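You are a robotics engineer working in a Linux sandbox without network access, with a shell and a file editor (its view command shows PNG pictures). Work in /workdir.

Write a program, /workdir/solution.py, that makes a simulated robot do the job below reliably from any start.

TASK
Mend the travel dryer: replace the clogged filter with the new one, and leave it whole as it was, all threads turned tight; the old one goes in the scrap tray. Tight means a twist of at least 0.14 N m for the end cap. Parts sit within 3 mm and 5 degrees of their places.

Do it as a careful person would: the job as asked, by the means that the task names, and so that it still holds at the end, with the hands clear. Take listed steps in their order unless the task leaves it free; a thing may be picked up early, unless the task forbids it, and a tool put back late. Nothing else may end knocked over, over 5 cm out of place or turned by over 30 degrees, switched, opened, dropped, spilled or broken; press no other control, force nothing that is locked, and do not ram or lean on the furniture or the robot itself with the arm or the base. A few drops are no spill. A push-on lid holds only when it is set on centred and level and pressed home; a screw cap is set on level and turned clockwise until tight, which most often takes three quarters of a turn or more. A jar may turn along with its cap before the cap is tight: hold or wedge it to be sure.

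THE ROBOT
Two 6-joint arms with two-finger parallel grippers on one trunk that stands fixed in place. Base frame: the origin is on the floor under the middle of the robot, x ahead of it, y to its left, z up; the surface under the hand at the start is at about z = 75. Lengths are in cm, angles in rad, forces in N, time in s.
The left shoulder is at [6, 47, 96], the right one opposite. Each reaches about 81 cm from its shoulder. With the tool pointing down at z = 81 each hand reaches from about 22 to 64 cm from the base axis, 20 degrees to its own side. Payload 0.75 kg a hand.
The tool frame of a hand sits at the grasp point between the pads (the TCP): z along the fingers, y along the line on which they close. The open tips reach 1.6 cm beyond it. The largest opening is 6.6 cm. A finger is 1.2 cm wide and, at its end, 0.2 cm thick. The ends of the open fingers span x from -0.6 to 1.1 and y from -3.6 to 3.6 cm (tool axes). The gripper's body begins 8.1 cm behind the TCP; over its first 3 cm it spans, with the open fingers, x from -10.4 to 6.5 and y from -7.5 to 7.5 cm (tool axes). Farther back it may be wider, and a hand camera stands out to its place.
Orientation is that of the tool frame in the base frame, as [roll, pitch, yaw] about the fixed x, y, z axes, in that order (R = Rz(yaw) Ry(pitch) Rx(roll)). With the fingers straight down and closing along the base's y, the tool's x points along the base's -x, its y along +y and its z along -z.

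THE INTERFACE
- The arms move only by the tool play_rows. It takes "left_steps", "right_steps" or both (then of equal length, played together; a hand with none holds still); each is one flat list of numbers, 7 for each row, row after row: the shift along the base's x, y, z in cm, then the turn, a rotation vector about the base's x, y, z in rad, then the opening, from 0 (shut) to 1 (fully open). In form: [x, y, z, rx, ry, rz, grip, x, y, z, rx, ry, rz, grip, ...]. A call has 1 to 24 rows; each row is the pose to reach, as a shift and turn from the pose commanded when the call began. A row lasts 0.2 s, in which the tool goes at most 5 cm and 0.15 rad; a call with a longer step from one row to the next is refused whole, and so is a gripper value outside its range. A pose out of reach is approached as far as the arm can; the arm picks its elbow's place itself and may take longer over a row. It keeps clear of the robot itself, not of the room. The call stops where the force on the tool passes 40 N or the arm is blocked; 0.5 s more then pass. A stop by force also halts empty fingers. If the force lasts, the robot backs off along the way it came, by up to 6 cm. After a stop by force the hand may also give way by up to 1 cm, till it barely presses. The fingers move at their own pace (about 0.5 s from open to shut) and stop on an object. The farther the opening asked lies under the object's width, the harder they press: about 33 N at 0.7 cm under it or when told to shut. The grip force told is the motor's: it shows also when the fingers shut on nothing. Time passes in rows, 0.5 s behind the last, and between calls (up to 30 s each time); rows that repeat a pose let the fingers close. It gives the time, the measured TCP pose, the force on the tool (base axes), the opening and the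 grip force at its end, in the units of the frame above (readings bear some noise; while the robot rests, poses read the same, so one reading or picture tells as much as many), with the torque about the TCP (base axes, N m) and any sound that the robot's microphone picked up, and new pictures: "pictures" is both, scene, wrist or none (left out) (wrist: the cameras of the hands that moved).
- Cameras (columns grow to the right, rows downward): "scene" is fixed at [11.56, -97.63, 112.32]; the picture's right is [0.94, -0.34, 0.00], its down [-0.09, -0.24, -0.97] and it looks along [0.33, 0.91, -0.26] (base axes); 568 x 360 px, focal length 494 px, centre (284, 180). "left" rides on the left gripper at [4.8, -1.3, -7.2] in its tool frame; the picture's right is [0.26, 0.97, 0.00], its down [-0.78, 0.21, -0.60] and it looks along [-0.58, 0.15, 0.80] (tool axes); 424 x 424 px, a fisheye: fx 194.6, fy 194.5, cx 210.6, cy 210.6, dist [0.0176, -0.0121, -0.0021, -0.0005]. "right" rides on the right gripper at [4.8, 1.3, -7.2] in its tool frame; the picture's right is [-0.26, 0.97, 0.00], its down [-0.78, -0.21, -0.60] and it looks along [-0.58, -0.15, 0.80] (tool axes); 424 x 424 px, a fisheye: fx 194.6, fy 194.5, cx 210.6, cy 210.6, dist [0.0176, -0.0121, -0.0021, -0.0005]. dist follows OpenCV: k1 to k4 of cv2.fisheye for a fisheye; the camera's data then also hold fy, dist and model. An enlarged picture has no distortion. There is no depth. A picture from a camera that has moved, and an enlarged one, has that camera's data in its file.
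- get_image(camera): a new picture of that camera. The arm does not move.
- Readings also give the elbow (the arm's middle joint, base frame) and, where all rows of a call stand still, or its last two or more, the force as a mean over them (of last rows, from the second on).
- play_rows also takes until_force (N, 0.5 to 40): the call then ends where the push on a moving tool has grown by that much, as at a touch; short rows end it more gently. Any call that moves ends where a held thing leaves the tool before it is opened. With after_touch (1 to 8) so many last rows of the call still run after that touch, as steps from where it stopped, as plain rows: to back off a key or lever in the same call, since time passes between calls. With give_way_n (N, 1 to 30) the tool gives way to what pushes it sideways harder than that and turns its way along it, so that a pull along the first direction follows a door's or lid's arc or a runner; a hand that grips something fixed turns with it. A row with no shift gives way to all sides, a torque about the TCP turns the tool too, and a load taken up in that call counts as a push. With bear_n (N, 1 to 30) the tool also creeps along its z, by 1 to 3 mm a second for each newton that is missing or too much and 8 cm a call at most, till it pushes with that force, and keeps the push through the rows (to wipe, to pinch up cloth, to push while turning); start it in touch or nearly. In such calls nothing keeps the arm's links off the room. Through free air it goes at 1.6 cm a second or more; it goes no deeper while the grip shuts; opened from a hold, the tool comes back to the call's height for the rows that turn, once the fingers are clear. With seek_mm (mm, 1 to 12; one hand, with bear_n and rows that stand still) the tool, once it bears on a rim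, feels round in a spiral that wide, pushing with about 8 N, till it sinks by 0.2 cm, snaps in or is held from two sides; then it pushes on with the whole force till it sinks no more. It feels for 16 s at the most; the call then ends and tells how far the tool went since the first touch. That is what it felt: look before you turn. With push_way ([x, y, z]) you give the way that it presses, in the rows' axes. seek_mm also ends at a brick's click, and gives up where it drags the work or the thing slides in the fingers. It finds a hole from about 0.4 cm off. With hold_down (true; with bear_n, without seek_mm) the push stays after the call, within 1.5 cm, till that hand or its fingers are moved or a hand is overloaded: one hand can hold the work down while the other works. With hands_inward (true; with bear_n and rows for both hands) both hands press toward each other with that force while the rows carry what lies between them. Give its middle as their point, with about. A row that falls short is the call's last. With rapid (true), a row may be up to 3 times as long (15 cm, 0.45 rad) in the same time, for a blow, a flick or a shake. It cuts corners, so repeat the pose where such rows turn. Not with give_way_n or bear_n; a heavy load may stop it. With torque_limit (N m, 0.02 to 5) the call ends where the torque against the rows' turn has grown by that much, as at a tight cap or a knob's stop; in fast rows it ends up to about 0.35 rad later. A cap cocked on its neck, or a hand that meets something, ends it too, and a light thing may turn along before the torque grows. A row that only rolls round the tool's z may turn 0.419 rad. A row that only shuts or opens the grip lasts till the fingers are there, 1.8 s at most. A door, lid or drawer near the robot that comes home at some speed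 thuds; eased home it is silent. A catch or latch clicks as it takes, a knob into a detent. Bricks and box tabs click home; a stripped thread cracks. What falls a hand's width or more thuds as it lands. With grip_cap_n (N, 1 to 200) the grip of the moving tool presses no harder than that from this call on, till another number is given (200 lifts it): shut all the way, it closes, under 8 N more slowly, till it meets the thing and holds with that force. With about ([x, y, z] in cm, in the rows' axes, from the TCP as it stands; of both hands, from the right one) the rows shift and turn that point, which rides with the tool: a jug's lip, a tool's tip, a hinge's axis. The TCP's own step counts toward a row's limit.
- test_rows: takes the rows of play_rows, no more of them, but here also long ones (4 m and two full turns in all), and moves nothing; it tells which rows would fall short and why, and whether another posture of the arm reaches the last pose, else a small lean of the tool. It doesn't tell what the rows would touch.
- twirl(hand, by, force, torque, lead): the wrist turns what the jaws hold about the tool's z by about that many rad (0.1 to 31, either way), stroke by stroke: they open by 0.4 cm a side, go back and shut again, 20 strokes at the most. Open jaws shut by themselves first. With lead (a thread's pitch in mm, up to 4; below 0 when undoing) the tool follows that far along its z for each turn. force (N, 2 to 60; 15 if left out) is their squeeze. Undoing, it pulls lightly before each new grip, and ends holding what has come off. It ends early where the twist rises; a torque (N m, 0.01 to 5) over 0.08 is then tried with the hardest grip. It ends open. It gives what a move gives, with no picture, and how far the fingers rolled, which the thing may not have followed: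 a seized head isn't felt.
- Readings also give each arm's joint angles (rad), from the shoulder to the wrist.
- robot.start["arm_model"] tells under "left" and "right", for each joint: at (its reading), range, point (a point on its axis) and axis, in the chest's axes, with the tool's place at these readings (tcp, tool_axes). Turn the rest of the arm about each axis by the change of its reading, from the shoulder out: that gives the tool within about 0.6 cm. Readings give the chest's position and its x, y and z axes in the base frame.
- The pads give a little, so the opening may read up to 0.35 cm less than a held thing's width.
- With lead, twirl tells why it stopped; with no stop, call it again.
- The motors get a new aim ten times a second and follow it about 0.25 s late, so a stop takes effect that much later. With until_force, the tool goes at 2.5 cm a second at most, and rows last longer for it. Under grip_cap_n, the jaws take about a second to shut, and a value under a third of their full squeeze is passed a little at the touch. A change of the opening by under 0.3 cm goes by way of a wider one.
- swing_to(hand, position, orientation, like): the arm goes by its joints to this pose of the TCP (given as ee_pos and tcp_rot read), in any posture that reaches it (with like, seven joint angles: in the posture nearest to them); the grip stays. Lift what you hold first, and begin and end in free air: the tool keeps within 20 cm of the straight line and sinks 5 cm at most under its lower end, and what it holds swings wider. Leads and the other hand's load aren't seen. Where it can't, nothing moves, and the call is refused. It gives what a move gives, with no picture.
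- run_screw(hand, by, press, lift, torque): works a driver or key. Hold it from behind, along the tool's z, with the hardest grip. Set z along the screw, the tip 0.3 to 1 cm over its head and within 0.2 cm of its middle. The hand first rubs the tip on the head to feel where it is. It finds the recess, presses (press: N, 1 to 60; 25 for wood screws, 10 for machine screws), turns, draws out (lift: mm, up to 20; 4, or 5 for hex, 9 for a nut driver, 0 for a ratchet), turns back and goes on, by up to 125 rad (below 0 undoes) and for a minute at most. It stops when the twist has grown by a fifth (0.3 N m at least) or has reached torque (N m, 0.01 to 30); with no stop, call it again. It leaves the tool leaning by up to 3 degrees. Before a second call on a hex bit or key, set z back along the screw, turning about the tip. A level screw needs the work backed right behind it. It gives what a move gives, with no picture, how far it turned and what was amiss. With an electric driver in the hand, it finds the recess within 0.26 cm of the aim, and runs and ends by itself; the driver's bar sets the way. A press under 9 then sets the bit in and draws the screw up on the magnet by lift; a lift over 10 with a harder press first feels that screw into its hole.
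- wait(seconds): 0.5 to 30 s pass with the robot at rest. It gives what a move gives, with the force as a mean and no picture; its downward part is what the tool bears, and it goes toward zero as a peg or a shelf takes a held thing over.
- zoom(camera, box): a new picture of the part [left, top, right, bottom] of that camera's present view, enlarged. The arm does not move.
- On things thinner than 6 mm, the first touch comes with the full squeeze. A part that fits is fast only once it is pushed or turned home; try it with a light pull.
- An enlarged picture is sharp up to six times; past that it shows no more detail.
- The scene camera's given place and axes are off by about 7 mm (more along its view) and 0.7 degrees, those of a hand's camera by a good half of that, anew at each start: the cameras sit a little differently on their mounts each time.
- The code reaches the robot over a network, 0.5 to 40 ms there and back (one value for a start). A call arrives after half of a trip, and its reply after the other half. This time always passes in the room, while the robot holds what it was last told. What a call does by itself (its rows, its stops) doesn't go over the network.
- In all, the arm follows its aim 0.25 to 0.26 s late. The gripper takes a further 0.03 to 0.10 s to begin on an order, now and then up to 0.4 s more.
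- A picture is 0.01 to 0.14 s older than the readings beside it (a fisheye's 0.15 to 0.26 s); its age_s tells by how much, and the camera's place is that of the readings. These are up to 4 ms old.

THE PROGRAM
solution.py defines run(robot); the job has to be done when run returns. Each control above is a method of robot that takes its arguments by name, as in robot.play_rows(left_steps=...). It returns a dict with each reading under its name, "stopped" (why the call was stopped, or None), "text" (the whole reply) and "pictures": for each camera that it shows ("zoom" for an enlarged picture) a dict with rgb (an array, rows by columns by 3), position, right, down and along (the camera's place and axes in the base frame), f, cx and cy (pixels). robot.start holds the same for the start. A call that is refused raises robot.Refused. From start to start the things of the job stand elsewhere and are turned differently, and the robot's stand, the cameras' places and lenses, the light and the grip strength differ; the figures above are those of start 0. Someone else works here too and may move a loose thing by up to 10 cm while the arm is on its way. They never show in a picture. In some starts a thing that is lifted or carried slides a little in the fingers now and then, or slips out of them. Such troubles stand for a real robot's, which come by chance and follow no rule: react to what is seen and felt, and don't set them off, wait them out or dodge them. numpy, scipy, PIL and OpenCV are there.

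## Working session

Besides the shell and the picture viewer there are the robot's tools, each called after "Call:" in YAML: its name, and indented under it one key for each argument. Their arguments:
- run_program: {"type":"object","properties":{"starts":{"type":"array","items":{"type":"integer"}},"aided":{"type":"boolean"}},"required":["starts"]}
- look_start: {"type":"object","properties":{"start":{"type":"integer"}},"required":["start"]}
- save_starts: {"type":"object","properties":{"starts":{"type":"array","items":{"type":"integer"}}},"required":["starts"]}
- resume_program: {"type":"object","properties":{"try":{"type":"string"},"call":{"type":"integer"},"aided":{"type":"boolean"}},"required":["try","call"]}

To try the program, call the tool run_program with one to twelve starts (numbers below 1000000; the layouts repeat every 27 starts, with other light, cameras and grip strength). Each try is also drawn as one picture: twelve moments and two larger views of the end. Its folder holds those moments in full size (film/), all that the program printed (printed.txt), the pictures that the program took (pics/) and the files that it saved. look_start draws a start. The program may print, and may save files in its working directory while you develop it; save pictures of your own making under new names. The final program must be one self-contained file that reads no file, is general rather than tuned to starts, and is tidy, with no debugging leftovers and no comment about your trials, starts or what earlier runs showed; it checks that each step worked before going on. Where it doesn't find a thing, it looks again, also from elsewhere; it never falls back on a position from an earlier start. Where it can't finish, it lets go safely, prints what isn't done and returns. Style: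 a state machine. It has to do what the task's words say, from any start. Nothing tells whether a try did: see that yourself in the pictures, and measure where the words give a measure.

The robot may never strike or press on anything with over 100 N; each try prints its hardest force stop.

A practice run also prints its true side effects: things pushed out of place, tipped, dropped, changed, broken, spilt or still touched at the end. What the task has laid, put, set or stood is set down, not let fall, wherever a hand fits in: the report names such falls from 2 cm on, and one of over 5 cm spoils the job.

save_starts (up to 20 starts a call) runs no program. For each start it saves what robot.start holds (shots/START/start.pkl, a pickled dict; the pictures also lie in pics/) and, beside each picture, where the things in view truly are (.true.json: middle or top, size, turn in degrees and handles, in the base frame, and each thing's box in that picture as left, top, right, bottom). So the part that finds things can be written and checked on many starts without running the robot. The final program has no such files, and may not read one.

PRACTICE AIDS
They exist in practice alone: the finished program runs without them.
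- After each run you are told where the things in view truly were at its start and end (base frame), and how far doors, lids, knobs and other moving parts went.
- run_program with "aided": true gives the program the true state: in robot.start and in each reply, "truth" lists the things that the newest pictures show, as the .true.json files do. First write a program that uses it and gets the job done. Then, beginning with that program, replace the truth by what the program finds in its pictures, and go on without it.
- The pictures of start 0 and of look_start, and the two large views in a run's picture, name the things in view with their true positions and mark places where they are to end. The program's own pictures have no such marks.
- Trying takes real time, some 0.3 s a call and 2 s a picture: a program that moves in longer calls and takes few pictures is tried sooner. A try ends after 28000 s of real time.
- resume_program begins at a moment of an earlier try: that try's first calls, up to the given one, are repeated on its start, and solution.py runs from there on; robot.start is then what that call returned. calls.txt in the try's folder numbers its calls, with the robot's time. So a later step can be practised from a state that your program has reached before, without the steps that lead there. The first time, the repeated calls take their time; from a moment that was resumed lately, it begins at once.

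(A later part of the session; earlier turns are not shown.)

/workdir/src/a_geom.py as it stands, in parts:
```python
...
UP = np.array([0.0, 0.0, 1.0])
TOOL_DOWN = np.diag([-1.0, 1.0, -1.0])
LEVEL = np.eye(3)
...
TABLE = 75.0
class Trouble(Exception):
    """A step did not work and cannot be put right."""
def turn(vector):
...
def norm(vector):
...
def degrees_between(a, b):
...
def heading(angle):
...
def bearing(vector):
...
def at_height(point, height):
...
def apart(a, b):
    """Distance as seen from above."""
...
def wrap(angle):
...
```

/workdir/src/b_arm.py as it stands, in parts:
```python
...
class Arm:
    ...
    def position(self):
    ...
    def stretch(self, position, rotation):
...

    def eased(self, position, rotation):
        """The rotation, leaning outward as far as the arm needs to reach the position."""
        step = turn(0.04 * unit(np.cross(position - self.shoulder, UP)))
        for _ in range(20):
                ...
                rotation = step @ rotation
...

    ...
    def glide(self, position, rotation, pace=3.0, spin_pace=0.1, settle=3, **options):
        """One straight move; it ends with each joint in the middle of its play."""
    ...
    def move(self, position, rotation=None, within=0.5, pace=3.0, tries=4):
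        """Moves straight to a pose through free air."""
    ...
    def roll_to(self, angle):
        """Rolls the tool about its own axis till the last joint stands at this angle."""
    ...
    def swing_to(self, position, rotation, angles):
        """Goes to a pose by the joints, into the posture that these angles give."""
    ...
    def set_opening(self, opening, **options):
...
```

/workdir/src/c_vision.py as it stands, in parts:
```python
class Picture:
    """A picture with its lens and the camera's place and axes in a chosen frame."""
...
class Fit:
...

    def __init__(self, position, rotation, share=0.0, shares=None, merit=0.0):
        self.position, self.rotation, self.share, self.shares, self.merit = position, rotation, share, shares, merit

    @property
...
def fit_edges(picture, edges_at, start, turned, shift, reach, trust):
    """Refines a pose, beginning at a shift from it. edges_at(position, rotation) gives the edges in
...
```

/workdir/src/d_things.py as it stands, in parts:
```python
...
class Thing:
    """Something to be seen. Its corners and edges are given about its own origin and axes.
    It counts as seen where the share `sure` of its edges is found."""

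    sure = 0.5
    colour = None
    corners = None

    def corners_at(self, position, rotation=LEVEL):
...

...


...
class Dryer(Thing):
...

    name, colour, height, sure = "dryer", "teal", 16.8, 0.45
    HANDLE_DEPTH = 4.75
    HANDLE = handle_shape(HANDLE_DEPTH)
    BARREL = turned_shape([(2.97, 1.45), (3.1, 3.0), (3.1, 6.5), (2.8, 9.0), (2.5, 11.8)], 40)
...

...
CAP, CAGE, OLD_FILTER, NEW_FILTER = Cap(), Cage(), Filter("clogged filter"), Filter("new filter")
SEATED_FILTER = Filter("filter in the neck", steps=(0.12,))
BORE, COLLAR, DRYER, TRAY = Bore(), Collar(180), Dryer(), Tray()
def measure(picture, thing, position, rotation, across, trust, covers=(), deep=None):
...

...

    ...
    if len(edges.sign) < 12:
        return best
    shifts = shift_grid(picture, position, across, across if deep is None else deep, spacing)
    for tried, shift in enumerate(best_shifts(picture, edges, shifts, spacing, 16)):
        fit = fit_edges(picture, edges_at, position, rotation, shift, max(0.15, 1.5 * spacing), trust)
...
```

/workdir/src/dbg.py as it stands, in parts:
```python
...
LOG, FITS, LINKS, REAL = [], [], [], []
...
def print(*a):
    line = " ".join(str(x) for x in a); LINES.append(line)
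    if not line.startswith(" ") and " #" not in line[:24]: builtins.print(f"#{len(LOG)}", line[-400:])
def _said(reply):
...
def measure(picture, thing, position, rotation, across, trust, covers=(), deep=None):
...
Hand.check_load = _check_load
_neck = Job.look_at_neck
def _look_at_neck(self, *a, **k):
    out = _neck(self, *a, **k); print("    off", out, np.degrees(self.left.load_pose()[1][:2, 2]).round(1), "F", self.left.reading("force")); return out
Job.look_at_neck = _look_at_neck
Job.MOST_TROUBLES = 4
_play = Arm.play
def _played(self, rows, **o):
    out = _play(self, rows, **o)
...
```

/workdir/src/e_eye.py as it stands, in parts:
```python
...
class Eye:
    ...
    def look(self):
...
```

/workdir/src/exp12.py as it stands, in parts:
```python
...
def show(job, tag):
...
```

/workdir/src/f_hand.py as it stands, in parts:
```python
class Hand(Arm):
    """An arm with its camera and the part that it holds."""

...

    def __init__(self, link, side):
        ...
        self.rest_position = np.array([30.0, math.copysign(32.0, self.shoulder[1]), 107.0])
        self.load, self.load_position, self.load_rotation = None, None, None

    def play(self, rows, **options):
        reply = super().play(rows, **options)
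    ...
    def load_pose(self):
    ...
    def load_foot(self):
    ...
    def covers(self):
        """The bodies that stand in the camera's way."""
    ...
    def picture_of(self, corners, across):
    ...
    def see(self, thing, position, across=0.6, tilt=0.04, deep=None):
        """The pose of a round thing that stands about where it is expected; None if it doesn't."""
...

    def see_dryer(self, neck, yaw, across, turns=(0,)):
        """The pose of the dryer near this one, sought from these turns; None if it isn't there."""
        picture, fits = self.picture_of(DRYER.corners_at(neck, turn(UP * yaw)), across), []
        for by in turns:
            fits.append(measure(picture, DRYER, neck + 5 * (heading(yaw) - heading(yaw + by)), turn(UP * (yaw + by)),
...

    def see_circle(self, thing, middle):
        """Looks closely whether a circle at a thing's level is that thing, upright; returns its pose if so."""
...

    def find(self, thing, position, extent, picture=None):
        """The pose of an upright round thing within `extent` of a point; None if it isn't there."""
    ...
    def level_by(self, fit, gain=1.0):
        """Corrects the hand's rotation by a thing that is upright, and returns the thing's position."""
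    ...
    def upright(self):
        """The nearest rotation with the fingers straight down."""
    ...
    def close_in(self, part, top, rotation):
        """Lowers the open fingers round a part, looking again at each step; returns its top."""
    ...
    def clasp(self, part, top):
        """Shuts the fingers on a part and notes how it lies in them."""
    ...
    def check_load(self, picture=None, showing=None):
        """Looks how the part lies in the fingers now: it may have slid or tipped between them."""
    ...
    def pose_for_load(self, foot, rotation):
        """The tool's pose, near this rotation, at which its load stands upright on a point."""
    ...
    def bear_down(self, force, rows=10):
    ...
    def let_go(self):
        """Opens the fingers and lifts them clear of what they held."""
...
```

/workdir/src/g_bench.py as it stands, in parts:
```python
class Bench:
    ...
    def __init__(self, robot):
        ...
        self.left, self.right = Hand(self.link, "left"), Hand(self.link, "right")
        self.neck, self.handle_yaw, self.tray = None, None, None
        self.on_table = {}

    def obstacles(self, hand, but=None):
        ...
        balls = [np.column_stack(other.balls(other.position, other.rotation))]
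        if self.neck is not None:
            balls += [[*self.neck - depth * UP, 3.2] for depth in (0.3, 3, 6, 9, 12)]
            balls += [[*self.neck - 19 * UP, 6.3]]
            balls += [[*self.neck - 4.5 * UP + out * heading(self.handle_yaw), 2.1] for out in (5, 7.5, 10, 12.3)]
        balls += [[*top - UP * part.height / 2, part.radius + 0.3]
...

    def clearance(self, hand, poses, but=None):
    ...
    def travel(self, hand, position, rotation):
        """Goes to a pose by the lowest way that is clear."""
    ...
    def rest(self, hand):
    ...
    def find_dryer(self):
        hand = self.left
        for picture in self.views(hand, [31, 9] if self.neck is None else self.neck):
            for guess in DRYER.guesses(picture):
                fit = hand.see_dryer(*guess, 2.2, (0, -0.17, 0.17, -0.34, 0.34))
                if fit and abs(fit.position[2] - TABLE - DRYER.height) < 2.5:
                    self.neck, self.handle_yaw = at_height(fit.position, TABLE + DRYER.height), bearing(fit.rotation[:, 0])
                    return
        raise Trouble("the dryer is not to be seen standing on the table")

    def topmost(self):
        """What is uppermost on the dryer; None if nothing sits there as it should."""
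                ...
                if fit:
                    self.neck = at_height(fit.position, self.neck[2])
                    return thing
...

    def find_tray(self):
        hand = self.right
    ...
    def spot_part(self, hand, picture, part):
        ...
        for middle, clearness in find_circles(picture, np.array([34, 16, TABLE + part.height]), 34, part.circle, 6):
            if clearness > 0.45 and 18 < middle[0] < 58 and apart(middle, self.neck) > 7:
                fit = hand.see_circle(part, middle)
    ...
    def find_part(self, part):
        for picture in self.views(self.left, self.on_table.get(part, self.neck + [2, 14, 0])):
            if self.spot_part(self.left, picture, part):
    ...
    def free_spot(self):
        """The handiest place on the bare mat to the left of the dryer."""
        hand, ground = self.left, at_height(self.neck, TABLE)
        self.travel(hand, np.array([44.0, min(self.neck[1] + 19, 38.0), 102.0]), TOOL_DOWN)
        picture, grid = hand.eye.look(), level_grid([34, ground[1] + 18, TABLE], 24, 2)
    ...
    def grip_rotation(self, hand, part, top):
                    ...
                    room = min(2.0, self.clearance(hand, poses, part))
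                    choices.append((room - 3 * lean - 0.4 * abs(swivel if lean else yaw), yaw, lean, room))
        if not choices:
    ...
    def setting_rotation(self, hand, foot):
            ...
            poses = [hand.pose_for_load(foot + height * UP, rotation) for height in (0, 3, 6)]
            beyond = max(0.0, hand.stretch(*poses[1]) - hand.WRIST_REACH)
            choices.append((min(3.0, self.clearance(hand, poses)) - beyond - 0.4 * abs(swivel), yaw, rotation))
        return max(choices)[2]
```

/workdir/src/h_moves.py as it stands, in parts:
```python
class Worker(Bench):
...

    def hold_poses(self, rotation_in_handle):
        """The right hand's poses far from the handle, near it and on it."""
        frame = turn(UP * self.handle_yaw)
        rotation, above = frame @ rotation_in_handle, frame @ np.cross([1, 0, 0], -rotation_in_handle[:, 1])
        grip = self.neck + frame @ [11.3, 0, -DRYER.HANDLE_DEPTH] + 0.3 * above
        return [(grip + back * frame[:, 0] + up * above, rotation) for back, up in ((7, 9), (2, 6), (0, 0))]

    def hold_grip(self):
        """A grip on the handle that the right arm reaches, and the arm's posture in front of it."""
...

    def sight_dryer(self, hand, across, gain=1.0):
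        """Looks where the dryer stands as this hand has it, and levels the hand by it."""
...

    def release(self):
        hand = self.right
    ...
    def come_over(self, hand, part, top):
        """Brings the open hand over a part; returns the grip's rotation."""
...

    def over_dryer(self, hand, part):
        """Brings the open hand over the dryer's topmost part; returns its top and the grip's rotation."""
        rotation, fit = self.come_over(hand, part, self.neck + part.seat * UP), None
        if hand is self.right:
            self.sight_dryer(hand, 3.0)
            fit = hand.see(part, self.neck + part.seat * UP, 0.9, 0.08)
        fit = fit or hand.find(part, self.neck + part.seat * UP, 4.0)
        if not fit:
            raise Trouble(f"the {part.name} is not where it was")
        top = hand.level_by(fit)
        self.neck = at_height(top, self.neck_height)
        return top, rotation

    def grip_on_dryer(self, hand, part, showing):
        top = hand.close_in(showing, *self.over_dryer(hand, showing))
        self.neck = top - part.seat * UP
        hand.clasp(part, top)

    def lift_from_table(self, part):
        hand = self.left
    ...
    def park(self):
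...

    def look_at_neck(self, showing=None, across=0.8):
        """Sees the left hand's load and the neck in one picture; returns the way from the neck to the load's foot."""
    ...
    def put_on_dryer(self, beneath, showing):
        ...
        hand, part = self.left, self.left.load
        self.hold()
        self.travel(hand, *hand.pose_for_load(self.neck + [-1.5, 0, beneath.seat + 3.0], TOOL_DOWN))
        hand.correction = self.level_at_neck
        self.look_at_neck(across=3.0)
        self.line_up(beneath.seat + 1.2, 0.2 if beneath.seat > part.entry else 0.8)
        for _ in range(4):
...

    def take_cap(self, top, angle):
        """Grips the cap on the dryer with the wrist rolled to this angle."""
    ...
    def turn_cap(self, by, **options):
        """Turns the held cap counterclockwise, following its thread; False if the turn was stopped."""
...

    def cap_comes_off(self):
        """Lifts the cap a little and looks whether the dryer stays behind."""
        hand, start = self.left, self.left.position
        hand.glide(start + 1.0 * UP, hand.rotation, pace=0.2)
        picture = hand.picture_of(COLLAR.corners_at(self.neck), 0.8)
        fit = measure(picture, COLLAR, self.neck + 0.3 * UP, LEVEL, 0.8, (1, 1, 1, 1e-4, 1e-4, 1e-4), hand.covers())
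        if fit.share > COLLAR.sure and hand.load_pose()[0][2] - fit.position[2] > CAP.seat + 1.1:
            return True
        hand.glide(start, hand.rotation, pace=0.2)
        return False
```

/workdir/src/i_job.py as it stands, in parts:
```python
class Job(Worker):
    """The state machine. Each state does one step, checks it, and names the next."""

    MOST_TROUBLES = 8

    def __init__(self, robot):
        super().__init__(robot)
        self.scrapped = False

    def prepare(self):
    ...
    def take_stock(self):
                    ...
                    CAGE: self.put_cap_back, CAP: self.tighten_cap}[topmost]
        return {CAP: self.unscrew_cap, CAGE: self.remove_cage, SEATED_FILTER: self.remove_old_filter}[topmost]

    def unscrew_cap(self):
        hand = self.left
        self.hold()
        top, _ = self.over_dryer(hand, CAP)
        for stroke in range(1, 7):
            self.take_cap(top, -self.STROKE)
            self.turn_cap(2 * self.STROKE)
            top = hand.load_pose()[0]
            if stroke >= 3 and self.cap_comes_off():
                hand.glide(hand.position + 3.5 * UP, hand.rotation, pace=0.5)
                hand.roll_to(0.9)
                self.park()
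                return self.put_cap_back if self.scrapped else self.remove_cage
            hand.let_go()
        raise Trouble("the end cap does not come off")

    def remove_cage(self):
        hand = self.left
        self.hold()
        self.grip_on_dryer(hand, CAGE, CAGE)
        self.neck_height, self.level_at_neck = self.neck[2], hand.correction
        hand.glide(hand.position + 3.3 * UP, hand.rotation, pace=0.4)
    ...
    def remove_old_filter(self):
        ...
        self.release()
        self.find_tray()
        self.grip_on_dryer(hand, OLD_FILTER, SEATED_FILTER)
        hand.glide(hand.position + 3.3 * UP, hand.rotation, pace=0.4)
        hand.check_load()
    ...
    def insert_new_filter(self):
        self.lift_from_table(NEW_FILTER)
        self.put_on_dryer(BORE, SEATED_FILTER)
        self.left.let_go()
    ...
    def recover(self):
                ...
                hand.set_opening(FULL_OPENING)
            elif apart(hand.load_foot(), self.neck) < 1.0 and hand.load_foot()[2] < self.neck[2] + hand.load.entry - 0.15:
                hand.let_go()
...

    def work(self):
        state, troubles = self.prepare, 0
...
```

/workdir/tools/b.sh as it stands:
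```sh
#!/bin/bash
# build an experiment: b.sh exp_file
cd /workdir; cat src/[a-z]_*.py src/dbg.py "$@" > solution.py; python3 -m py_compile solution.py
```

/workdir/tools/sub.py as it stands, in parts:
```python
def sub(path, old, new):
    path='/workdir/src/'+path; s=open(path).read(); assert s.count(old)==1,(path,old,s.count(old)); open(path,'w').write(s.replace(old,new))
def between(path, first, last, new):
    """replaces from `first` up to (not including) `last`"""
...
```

```bash
cd /workdir && cp -r src /tmp/src_before_025 && python3 - <<'EOF'
import sys; sys.path.insert(0,'tools')
from sub import *
import re
# per-hand neck
sub('f_hand.py','''        self.load, self.load_position, self.load_rotation = None, None, None
''','''        self.load, self.load_position, self.load_rotation = None, None, None
        self.neck = None
''')
sub('f_hand.py','''    """An arm with its camera and the part that it holds."""''','''    """An arm with its camera and the part that it holds. The two arms' readings disagree by a
    centimetre or more, so each hand keeps its own idea of where the dryer's neck is."""''')
sub('g_bench.py','''        self.neck, self.handle_yaw, self.tray = None, None, None''','''        self.handle_yaw, self.tray = None, None''')
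sub('g_bench.py','''        if self.neck is not None:
            balls += [[*self.neck - depth * UP, 3.2] for depth in (0.3, 3, 6, 9, 12)]
            balls += [[*self.neck - 19 * UP, 6.3]]
            balls += [[*self.neck - 4.5 * UP''','''        if hand.neck is not None:
            balls += [[*hand.neck - depth * UP, 3.2] for depth in (0.3, 3, 6, 9, 12)]
            balls += [[*hand.neck - 19 * UP, 6.3]]
            balls += [[*hand.neck - 4.5 * UP''')
sub('g_bench.py','''[31, 9] if self.neck is None else self.neck)''','''[31, 9] if hand.neck is None else hand.neck)''')
sub('g_bench.py','''                    self.neck, self.handle_yaw = at_height(fit.position, TABLE + DRYER.height), bearing(fit.rotation[:, 0])
''','''                    hand.neck = self.right.neck = at_height(fit.position, TABLE + DRYER.height)
                    self.handle_yaw = bearing(fit.rotation[:, 0])
''')
between('g_bench.py','    def topmost(self):','    def find_tray','''    def topmost(self, things=(CAP, CAGE, SEATED_FILTER, BORE)):
        """Which of these is uppermost on the dryer; None if none sits there as it should."""
        hand = self.left
        for offset in ([-1, 0, 7.5], [0, 3, 7.5]):
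            self.travel(hand, hand.neck + offset, TOOL_DOWN)
            picture = hand.eye.look()
            for thing in things:
                fit = hand.find(thing, hand.neck + thing.seat * UP, 3.0, picture)
                if fit:
                    hand.neck = at_height(fit.position, hand.neck[2])
                    return thing
        return None

''')
s=open('src/g_bench.py').read()
s=s.replace('apart(middle, self.neck) > 7','apart(middle, hand.neck) > 7').replace('self.on_table.get(part, self.neck + [2, 14, 0])','self.on_table.get(part, self.left.neck + [2, 14, 0])')
s=s.replace('at_height(self.neck, TABLE)','at_height(self.left.neck, TABLE)').replace('min(self.neck[1] + 19, 38.0)','min(ground[1] + 19, 38.0)')
assert 'self.neck' not in s
open('src/g_bench.py','w').write(s)
sub('g_bench.py','''                    choices.append((room - 3 * lean - 0.4 * abs(swivel if lean else yaw), yaw, lean, room))''',
'''                    cost = 3 * lean + 0.4 * abs(swivel if lean else yaw) + (hand.strain(*poses[0]) if lean else 0)
                    choices.append((room - cost, yaw, lean, room))''')
sub('g_bench.py','''            beyond = max(0.0, hand.stretch(*poses[1]) - hand.WRIST_REACH)
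            choices.append((min(3.0, self.clearance(hand, poses)) - beyond - 0.4 * abs(swivel), yaw, rotation))''',
'''            cost = 0.4 * abs(swivel) + max(hand.strain(*pose) for pose in poses)
            choices.append((min(3.0, self.clearance(hand, poses)) - cost, yaw, rotation))''')
sub('b_arm.py','''    def eased(self''','''    def strain(self, position, rotation):
        """Zero at an easy pose; it grows out of reach, and where the wrist is so straight that it must whirl."""
        angles = self.posture(position, rotation)
        beyond = max(0.0, self.stretch(position, rotation) - self.WRIST_REACH)
        return beyond + (1.5 if angles is None else 5 * max(0.0, 0.45 - abs(angles[4])))

    def eased(self''')

between('h_moves.py','    def hold_poses','    def hold_grip','''    def hold_poses(self, rotation_in_handle):
        """The right hand's poses far from the handle, near it and on it."""
        frame = turn(UP * self.handle_yaw)
        rotation, above = frame @ rotation_in_handle, frame @ np.cross([1, 0, 0], -rotation_in_handle[:, 1])
        grip = self.right.neck + frame @ [11.3, 0, -DRYER.HANDLE_DEPTH] + 0.3 * above
        return [(grip + back * frame[:, 0] + up * above, rotation) for back, up in ((7, 9), (2, 6), (0, 0))]

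''')
between('h_moves.py','    def sight_dryer','    def release','''    def sight_dryer(self, across, gain=1.0):
        """Looks where the dryer stands as the right hand has it, and levels that hand by it."""
        hand = self.right
        fit = hand.see_dryer(hand.neck, self.handle_yaw, across, (0, -0.15, 0.15) if across > 2 else (0,))
        if not fit:
            raise Trouble("the dryer is not in front of the right hand")
        hand.neck, self.handle_yaw = hand.level_by(fit, gain), bearing(fit.rotation[:, 0])

    def hold(self):
        """The right hand takes the handle's end, well away from the switch."""
        hand = self.right
        if self.holding:
            return
        if self.left.position[1] < self.left.neck[1] + 13:
            self.rest(self.left)
        self.rest(hand)
        hand.neck = self.left.neck
        grip, posture = self.hold_grip()
        hand.swing_to(*self.hold_poses(grip)[0], posture)
        self.way_back = self.hold_poses(grip)[:1]
        for step, across in enumerate((3.0, 1.0)):
            hand.move(*self.hold_poses(grip)[step], within=0.6)
            self.sight_dryer(across, 0.5 if step else 1.0)
        self.way_back = self.hold_poses(grip)[1::-1]
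        hand.move(*self.hold_poses(grip)[2], within=0.15, pace=1.0, tries=3)
        hand.set_opening(0, grip_cap_n=200)
        self.holding = True
        if not 2.7 < hand.opening < 3.7:
            raise Trouble("the right hand did not get hold of the handle")

''')
between('h_moves.py','    def over_dryer','    def lift_from_table','''    def over_dryer(self, hand, part):
        """Brings the open hand over the dryer's topmost part; returns its top and the grip's rotation."""
        rotation, fit = self.come_over(hand, part, hand.neck + part.seat * UP), None
        if hand is self.right:
            self.sight_dryer(3.0)
            fit = hand.see(part, hand.neck + part.seat * UP, 0.9, 0.08)
        fit = fit or hand.find(part, hand.neck + part.seat * UP, 4.0)
        if not fit:
            raise Trouble(f"the {part.name} is not where it was")
        top = hand.level_by(fit)
        hand.neck = at_height(top, hand.neck[2])
        return top, rotation

    def grip_on_dryer(self, hand, part, showing):
        top = hand.close_in(showing, *self.over_dryer(hand, showing))
        hand.neck = top - part.seat * UP
        hand.clasp(part, top)

''')
between('h_moves.py','    def look_at_neck','    def take_cap','''    def see_neck(self, across, showing=None):
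        """Sees the left hand's load and the neck in one picture; False if the neck doesn't show."""
        hand = self.left
        corners = np.vstack([hand.load.corners_at(*hand.load_pose()), COLLAR.corners_at(hand.neck)])
        picture = hand.picture_of(corners, across - 0.5)
        if not (hand.check_load(picture, showing) or hand.check_load(None, showing)):
            raise Trouble(f"the {hand.load.name} does not lie in the fingers as it should")
        fit = measure(picture, COLLAR, hand.neck, LEVEL, across, (2, 2, 0.02, 1e-4, 1e-4, 1e-4), hand.covers(), 0)
        if fit.share > COLLAR.sure:
            hand.neck = at_height(fit.position, self.neck_height)
        return fit.share > COLLAR.sure

    def foot_from_neck(self, showing=None):
        """The way from the neck to the foot of the left hand's load, as seen now."""
        if not self.see_neck(0.8, showing):
            raise Trouble("the dryer's neck is lost from sight")
        return self.left.load_foot() - self.left.neck

    def hover(self, height):
        """Carries the load to a place over the dryer from which the neck shows beside it."""
        hand = self.left
        hand.correction, hand.neck = self.level_at_neck, at_height(hand.neck, self.neck_height)
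        for ahead in (0.0, 1.6, -1.6):
            pose = hand.pose_for_load(hand.neck + [ahead, 0, height], TOOL_DOWN)
            self.travel(hand, *pose)
            hand.move(*pose, within=0.4, tries=1)
            if self.see_neck(2.2):
                return
        raise Trouble("the dryer's neck is not to be seen")

    def line_up(self, height, within):
        """Brings the load's foot onto the dryer's axis, this high over the neck."""
        hand = self.left
        for _ in range(4):
            hand.glide(*hand.pose_for_load(hand.neck + height * UP, TOOL_DOWN), pace=0.8)
            if norm(self.foot_from_neck()[:2]) < within:
                return

    def put_on_dryer(self, beneath, showing):
        """Sets the left hand's load on the dryer, whose topmost part is `beneath`."""
        hand, part = self.left, self.left.load
        self.hold()
        self.hover(beneath.seat + 3.0)
        self.line_up(beneath.seat + 1.2, 0.2 if beneath.seat > part.entry else 0.8)
        for _ in range(4):
            self.line_up(part.entry + 0.4, 0.11)
            hand.glide(*hand.pose_for_load(hand.neck + (part.entry - 0.8) * UP, TOOL_DOWN), pace=0.15)
            entered = self.foot_from_neck(showing)[2] < part.entry - 0.15
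            if entered and degrees_between(hand.load_pose()[1][:, 2], UP) < 5:
                hand.bear_down(5)
                return
            hand.glide(hand.position + UP, hand.rotation, pace=0.4)
        raise Trouble(f"the {part.name} does not go into its place")

    def sits_right(self, part):
        """Looks whether the topmost part sits level and all the way down."""
        fit = self.left.see(part, self.left.neck + part.seat * UP, tilt=0.15)
        return fit and degrees_between(fit.axis, UP) < 4.5 and fit.position[2] - self.neck_height - part.seat < 0.3

''')
between('h_moves.py','    def cap_comes_off',None,'''    def cap_comes_off(self):
        """Lifts the cap, and feels by the hand on the handle whether the dryer stays behind."""
        hand, start, held = self.left, self.left.position, self.right.position
        hand.glide(start + 2.2 * UP, hand.rotation, pace=0.25)
        if (hand.position - start)[2] - (self.right.position - held)[2] > 1.1:
            return True
        hand.move(start, hand.rotation, within=0.1, pace=0.25, tries=2)
        return False

    def draw_cap(self):
        """Undoes the cap by a stroke under a light pull, so that it rises where its thread ends."""
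        hand, start = self.left, self.left.position
        for _ in range(8):
            reply = hand.glide(at_height(start, hand.position[2]), turn(self.STROKE / 4 * UP) @ hand.upright(),
                               settle=0, bear_n=1, push_way=[0, 0, 1], torque_limit=0.45)
            if reply["stopped"] or hand.position[2] > start[2] + 0.7:
                break
        return self.cap_comes_off()


''')
s=open('src/h_moves.py').read(); assert 'self.neck[' not in s and 'self.neck ' not in s and 'self.neck,' not in s and 'self.neck)' not in s
sub('i_job.py','''        self.scrapped = False
''','''        self.scrapped, self.strokes = False, 0
''')
between('i_job.py','    def unscrew_cap','    def remove_cage','''    def unscrew_cap(self):
        hand = self.left
        self.hold()
        top, _ = self.over_dryer(hand, CAP)
        for _ in range(6):
            self.take_cap(top, -self.STROKE)
            self.strokes += 1
            if self.strokes <= 2:
                self.turn_cap(2 * self.STROKE)
            elif self.strokes > 3 and self.cap_comes_off() or self.draw_cap():
                hand.glide(hand.position + 2.0 * UP, hand.rotation, pace=0.5)
                hand.roll_to(0.9)
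                self.park()
                return self.put_cap_back if self.scrapped else self.remove_cage
            top = hand.load_pose()[0]
            hand.let_go()
        raise Trouble("the end cap does not come off")

''')
sub('i_job.py','self.neck_height, self.level_at_neck = self.neck[2], hand.correction','self.neck_height, self.level_at_neck = hand.neck[2], hand.correction')
sub('i_job.py','''        self.find_tray()
        self.grip_on_dryer(hand''','''        self.find_tray()
        hand.neck = self.left.neck
        self.grip_on_dryer(hand''')
sub('i_job.py','''        self.lift_from_table(NEW_FILTER)
''','''        self.hold()
        if not self.topmost([BORE]):
            raise Trouble("the dryer's neck is not empty")
        self.lift_from_table(NEW_FILTER)
''')
sub('i_job.py','''apart(hand.load_foot(), self.neck) < 1.0 and hand.load_foot()[2] < self.neck[2]''','''apart(hand.load_foot(), hand.neck) < 1.0 and hand.load_foot()[2] < hand.neck[2]''')
sub('dbg.py','''_neck = Job.look_at_neck''','''_neck = Job.foot_from_neck''')
sub('dbg.py','''Job.look_at_neck = _look_at_neck''','''Job.foot_from_neck = _look_at_neck''')
EOF
grep -n "self\.neck" src/[a-z]_*.py | grep -v neck_height; tools/b.sh; cat /tmp/bash_jobs.1000/60d9d7eea6ae/stdout
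```

```text
src/f_hand.py:16:        self.neck = None
```

```bash
cat /tmp/bash_jobs.1000/60d9d7eea6ae/stdout /tmp/bash_jobs.1000/60d9d7eea6ae/stderr
```

```text
ref share pct [0.584 0.632 0.672 0.707] handle [0.5   0.543 0.638 0.694]
worst refs [('023_start14', 144, 0.58), ('024_start17', 289, 0.6), ('023_start14', 218, 0.62), ('023_start5', 33, 0.62), ('024_start17', 28, 0.62), ('023_start5', 31, 0.63)]
3.0 old n 132 bad 13 tilt>2.5 8 med [0.048 0.197 0.721 0.703 4.14 ] bad handle shares [0.71 0.7  0.68 0.65 0.59 0.57 0.55 0.53]
3.0 wide n 132 bad 4 tilt>2.5 2 med [0.026 0.099 0.743 0.719 4.374] bad handle shares [0.72 0.68 0.67 0.65]
3.0 wide1 n 132 bad 17 tilt>2.5 7 med [0.028 0.114 0.734 0.7   1.682] bad handle shares [0.72 0.68 0.67 0.65 0.61 0.38 0.34 0.3 ]
1.0 old n 114 bad 12 tilt>2.5 1 med [0.037 0.294 0.655 0.639 1.412] bad handle shares [0.39 0.29 0.29 0.28 0.27 0.26 0.25 0.18]
1.0 wide n 114 bad 3 tilt>2.5 2 med [0.01  0.052 0.683 0.676 1.678] bad handle shares [0.26 0.26 0.26]
1.0 wide1 n 114 bad 3 tilt>2.5 2 med [0.01  0.052 0.683 0.676 1.683] bad handle shares [0.26 0.26 0.26]

real	20m23.654s
user	39m10.666s
sys	0m11.602s
```

```bash
cd /workdir && python3 - <<'EOF'
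import sys; sys.path.insert(0,'tools')
from sub import *
sub('d_things.py','''    It counts as seen where the share `sure` of its edges is found."""

    sure = 0.5
''','''    It counts as seen where the share `sure` of its edges is found. Edges that a first fit
    has missed are sought again within each of its `reaches`."""

    sure = 0.5
    reaches = ()
''')
sub('d_things.py','''    name, colour, height, sure = "dryer", "teal", 16.8, 0.45
''','''    name, colour, height, sure = "dryer", "teal", 16.8, 0.45
    reaches = (2.5, 1.5, 0.6)
''')
sub('d_things.py','''            break
    return best
''','''            break
    for reach in thing.reaches:
        fit = fit_edges(picture, edges_at, best.position, best.rotation, np.zeros(3), reach, trust)
        best = max(best, fit, key=lambda fit: fit.merit)
    return best
''')
between('f_hand.py','    def see_dryer','    def see_circle','''    def see_dryer(self, neck, yaw, across, turns=(0, -0.15, 0.15, -0.33, 0.33)):
        """The pose of the dryer near this one, sought from these turns; None if it isn't there."""
        picture, fits = self.picture_of(DRYER.corners_at(neck, turn(UP * yaw)), across), []
        for by in turns:
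            fit = measure(picture, DRYER, neck + 5 * (heading(yaw) - heading(yaw + by)), turn(UP * (yaw + by)),
                          across, (1.5, 1.5, 1.5, 0.05, 0.05, 0.15), self.covers())
            handle, barrel, collar = (fit.shares.get(group, 0) for group in range(3))
            if fit.share > DRYER.sure and handle > 0.4 and barrel + collar > 0.6:
                fits.append(fit)
            if len(fits) >= 2:
                break
        return max(fits, key=lambda fit: fit.merit, default=None)

''')
sub('c_vision.py','''    def __init__(self, position, rotation, share=0.0, shares=None, merit=0.0):
        self.position, self.rotation, self.share, self.shares, self.merit = position, rotation, share, shares, merit
''','''    def __init__(self, position, rotation, share=0.0, shares=(), merit=0.0):
        self.position, self.rotation = position, rotation
        self.share, self.shares, self.merit = share, dict(shares), merit
''')
sub('g_bench.py','hand.see_dryer(*guess, 2.2, (0, -0.17, 0.17, -0.34, 0.34))','hand.see_dryer(*guess, 2.2)')
sub('h_moves.py','hand.see_dryer(hand.neck, self.handle_yaw, across, (0, -0.15, 0.15) if across > 2 else (0,))','hand.see_dryer(hand.neck, self.handle_yaw, across)')
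sub('f_hand.py','''    def see_dryer(self, neck, yaw, across, turns=(0, -0.15, 0.15, -0.33, 0.33)):
        """The pose of the dryer near this one, sought from these turns; None if it isn't there."""''','''    def see_dryer(self, neck, yaw, across):
        """The pose of the dryer near this one; None if it isn't there."""''')
sub('f_hand.py','for by in turns:','for by in (0, -0.15, 0.15, -0.33, 0.33):')
EOF
cat > /tmp/t.py <<'EOF'
exec(open('/workdir/tools/dev.py').read())
import multiprocessing as mp
cv2.setNumThreads(1)
F=[f for f in pickle.load(open('/tmp/dryerfits.pkl','rb')) if f['cam']=='left' or f['run']=='024_start11']
def pic_of(f):
    d=dict(f['data']); d['rgb']=cv2.imdecode(f['png'],1); return Picture(d,f['place'],f['axes'])
def job(f):
    pos,rot,across,_,covers,_=f['args']
    class H:
        picture_of=lambda s,*a: pic_of(f)
        covers=lambda s: covers
    r=Hand.see_dryer(H(),pos,bearing(rot[:,0]),across); t=f['truth']
    if r is None: return (f['run'],f['n'],f['cam'],None)
    tn=np.array(t['centre'])-3.9*heading(math.radians(t['yaw'])) if t else np.zeros(3)
    return (f['run'],f['n'],f['cam'],round(r.share,2),[round(v,2) for v in r.shares.values()],round(math.degrees(wrap(bearing(r.rotation[:,0])-math.radians(t['yaw'] if t else 0)))),(r.position-at_height(tn,91.8)).round(1))
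with mp.Pool(2) as p: out=p.map(job,F)
for o in out:
    if o[3] is None or o[2]=='right' or o[3]<0.62 or o[4][0]<0.55 or abs(o[5])>5 or abs(o[6]).max()>1.8: print(o)
print(len(out))
EOF
time python3 /tmp/t.py
```

```text
('023_start14', 187, 'left', None)
('023_start14', 188, 'left', None)
('023_start14', 189, 'left', None)
('023_start14', 192, 'left', 0.62, [0.51, 0.61, 0.88], -1, array([-0.2,  0.2,  0.5]))
('023_start14', 235, 'left', None)
('023_start14', 236, 'left', None)
('023_start17', 109, 'left', None)
('023_start17', 110, 'left', None)
('023_start17', 128, 'left', None)
('023_start17', 129, 'left', None)
('023_start5', 8, 'left', None)
('023_start5', 24, 'left', 0.68, [0.68, 0.69, 0.67], -2, array([ 1.8,  2.3, -1.5]))
('023_start5', 196, 'left', None)
('023_start5', 197, 'left', None)
('024_start11', 19, 'right', 0.78, [0.84, 0.64, 0.94], -5, array([ 4. , -0.1,  2.1]))
('024_start11', 22, 'right', 0.67, [0.53, 0.66, 1.0], -5, array([ 4.7, -0.8,  0.1]))
('024_start11', 48, 'right', 0.72, [0.74, 0.61, 0.89], -6, array([ 4.6, -0.5,  0.7]))
('024_start11', 51, 'right', 0.74, [0.63, 0.76, 0.94], -6, array([ 5. , -1.1, -0.4]))
('024_start11', 79, 'right', 0.77, [0.75, 0.72, 0.89], -5, array([ 4.4, -1. ,  0.4]))
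('024_start11', 82, 'right', 0.67, [0.53, 0.7, 0.89], -5, array([ 4.4, -1.2,  0.5]))
('024_start11', 106, 'right', 0.78, [0.75, 0.75, 0.89], -6, array([ 4.7, -1. ,  0.6]))
('024_start11', 109, 'right', 0.73, [0.6, 0.75, 0.94], -6, array([ 4.8, -1.6, -0.7]))
('024_start13', 11, 'left', None)
('024_start17', 10, 'left', None)
('024_start17', 12, 'left', None)
('024_start2', 10, 'left', 0.64, [0.54, 0.69, 0.81], 1, array([0. , 0.3, 0.6]))
('024_start2', 271, 'left', 0.62, [0.53, 0.66, 0.8], 1, array([0. , 0.2, 0.7]))
('024_start23', 224, 'left', 0.6, [0.54, 0.66, 0.67], 1, array([-0.4,  0.4,  1. ]))
('024_start26', 107, 'left', 0.54, [0.5, 0.52, 0.71], -2, array([0.3, 0.3, 0.2]))
('024_start26', 142, 'left', 0.61, [0.62, 0.61, 0.57], 0, array([0.1, 0.2, 0.3]))
('024_start3', 10, 'left', None)
('024_start3', 11, 'left', 0.59, [0.75, 0.31, 0.69], 1, array([ 0.2, -0.3, -0.9]))
('024_start5', 10, 'left', 0.61, [0.69, 0.5, 0.71], -1, array([ 1.1,  2.5, -0.4]))
('024_start5', 105, 'left', 0.7, [0.5, 0.97, 0.47], -1, array([0.3, 1.1, 1.8]))
73
real	3m12.657s
user	5m57.323s
sys	0m2.169s
```

```bash
cd /workdir && python3 - <<'EOF'
import sys; sys.path.insert(0,'tools')
from sub import *
sub('i_job.py','''        return {CAP: self.unscrew_cap, CAGE''','''        if topmost is BORE:
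            raise Trouble("the clogged filter is lost")
        return {CAP: self.unscrew_cap, CAGE''')
between('i_job.py','    def work(self)','def run','''    def give_up(self):
        """Sets down what the hands hold and takes them clear."""
        steps = [self.park] if self.left.load else []
        steps += [self.scrap_old_filter] if self.right.load else []
        for step in steps + [self.recover]:
            try:
                step()
            except self.MISHAPS as trouble:
                print("Trouble:", trouble)

    def work(self):
        steps = [self.unscrew_cap, self.remove_cage, self.remove_old_filter, self.scrap_old_filter,
                 self.insert_new_filter, self.put_cage_back, self.put_cap_back, self.tighten_cap, self.finish]
        state, undone, troubles = self.prepare, steps, 0
        while state and troubles < self.MOST_TROUBLES:
            undone = steps[steps.index(state):] if state in steps else undone
            try:
                state = state()
            except self.MISHAPS as trouble:
                print("Trouble:", trouble)
                state, troubles = self.recover, troubles + 1
        if state:
            self.give_up()
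            print("Not done:", ", ".join(step.__name__.replace("_", " ") for step in undone))
        else:
            print("Done: the new filter is in, the cap is tight and the clogged filter is in the scrap tray.")


''')
sub('i_job.py','''    MOST_TROUBLES = 8
''','''    MOST_TROUBLES = 8
    MISHAPS = (Trouble, ValueError, cv2.error)
''')
sub('dbg.py','''Job.MOST_TROUBLES = 4
''','''Job.MOST_TROUBLES = 4
Job.MISHAPS = (Trouble,)
''')
sub('dbg.py','''    if not line.startswith(" ") and " #" not in line[:24]: builtins.print(f"#{len(LOG)}", line[-400:])''','''    if not line.startswith(" ") and " #" not in line[:24] and not line.startswith("cpu"): builtins.print(f"#{len(LOG)}", line[-400:] if not line.startswith("Done") else "Done")''')
EOF
tools/b.sh
```

```text
(no output)
```

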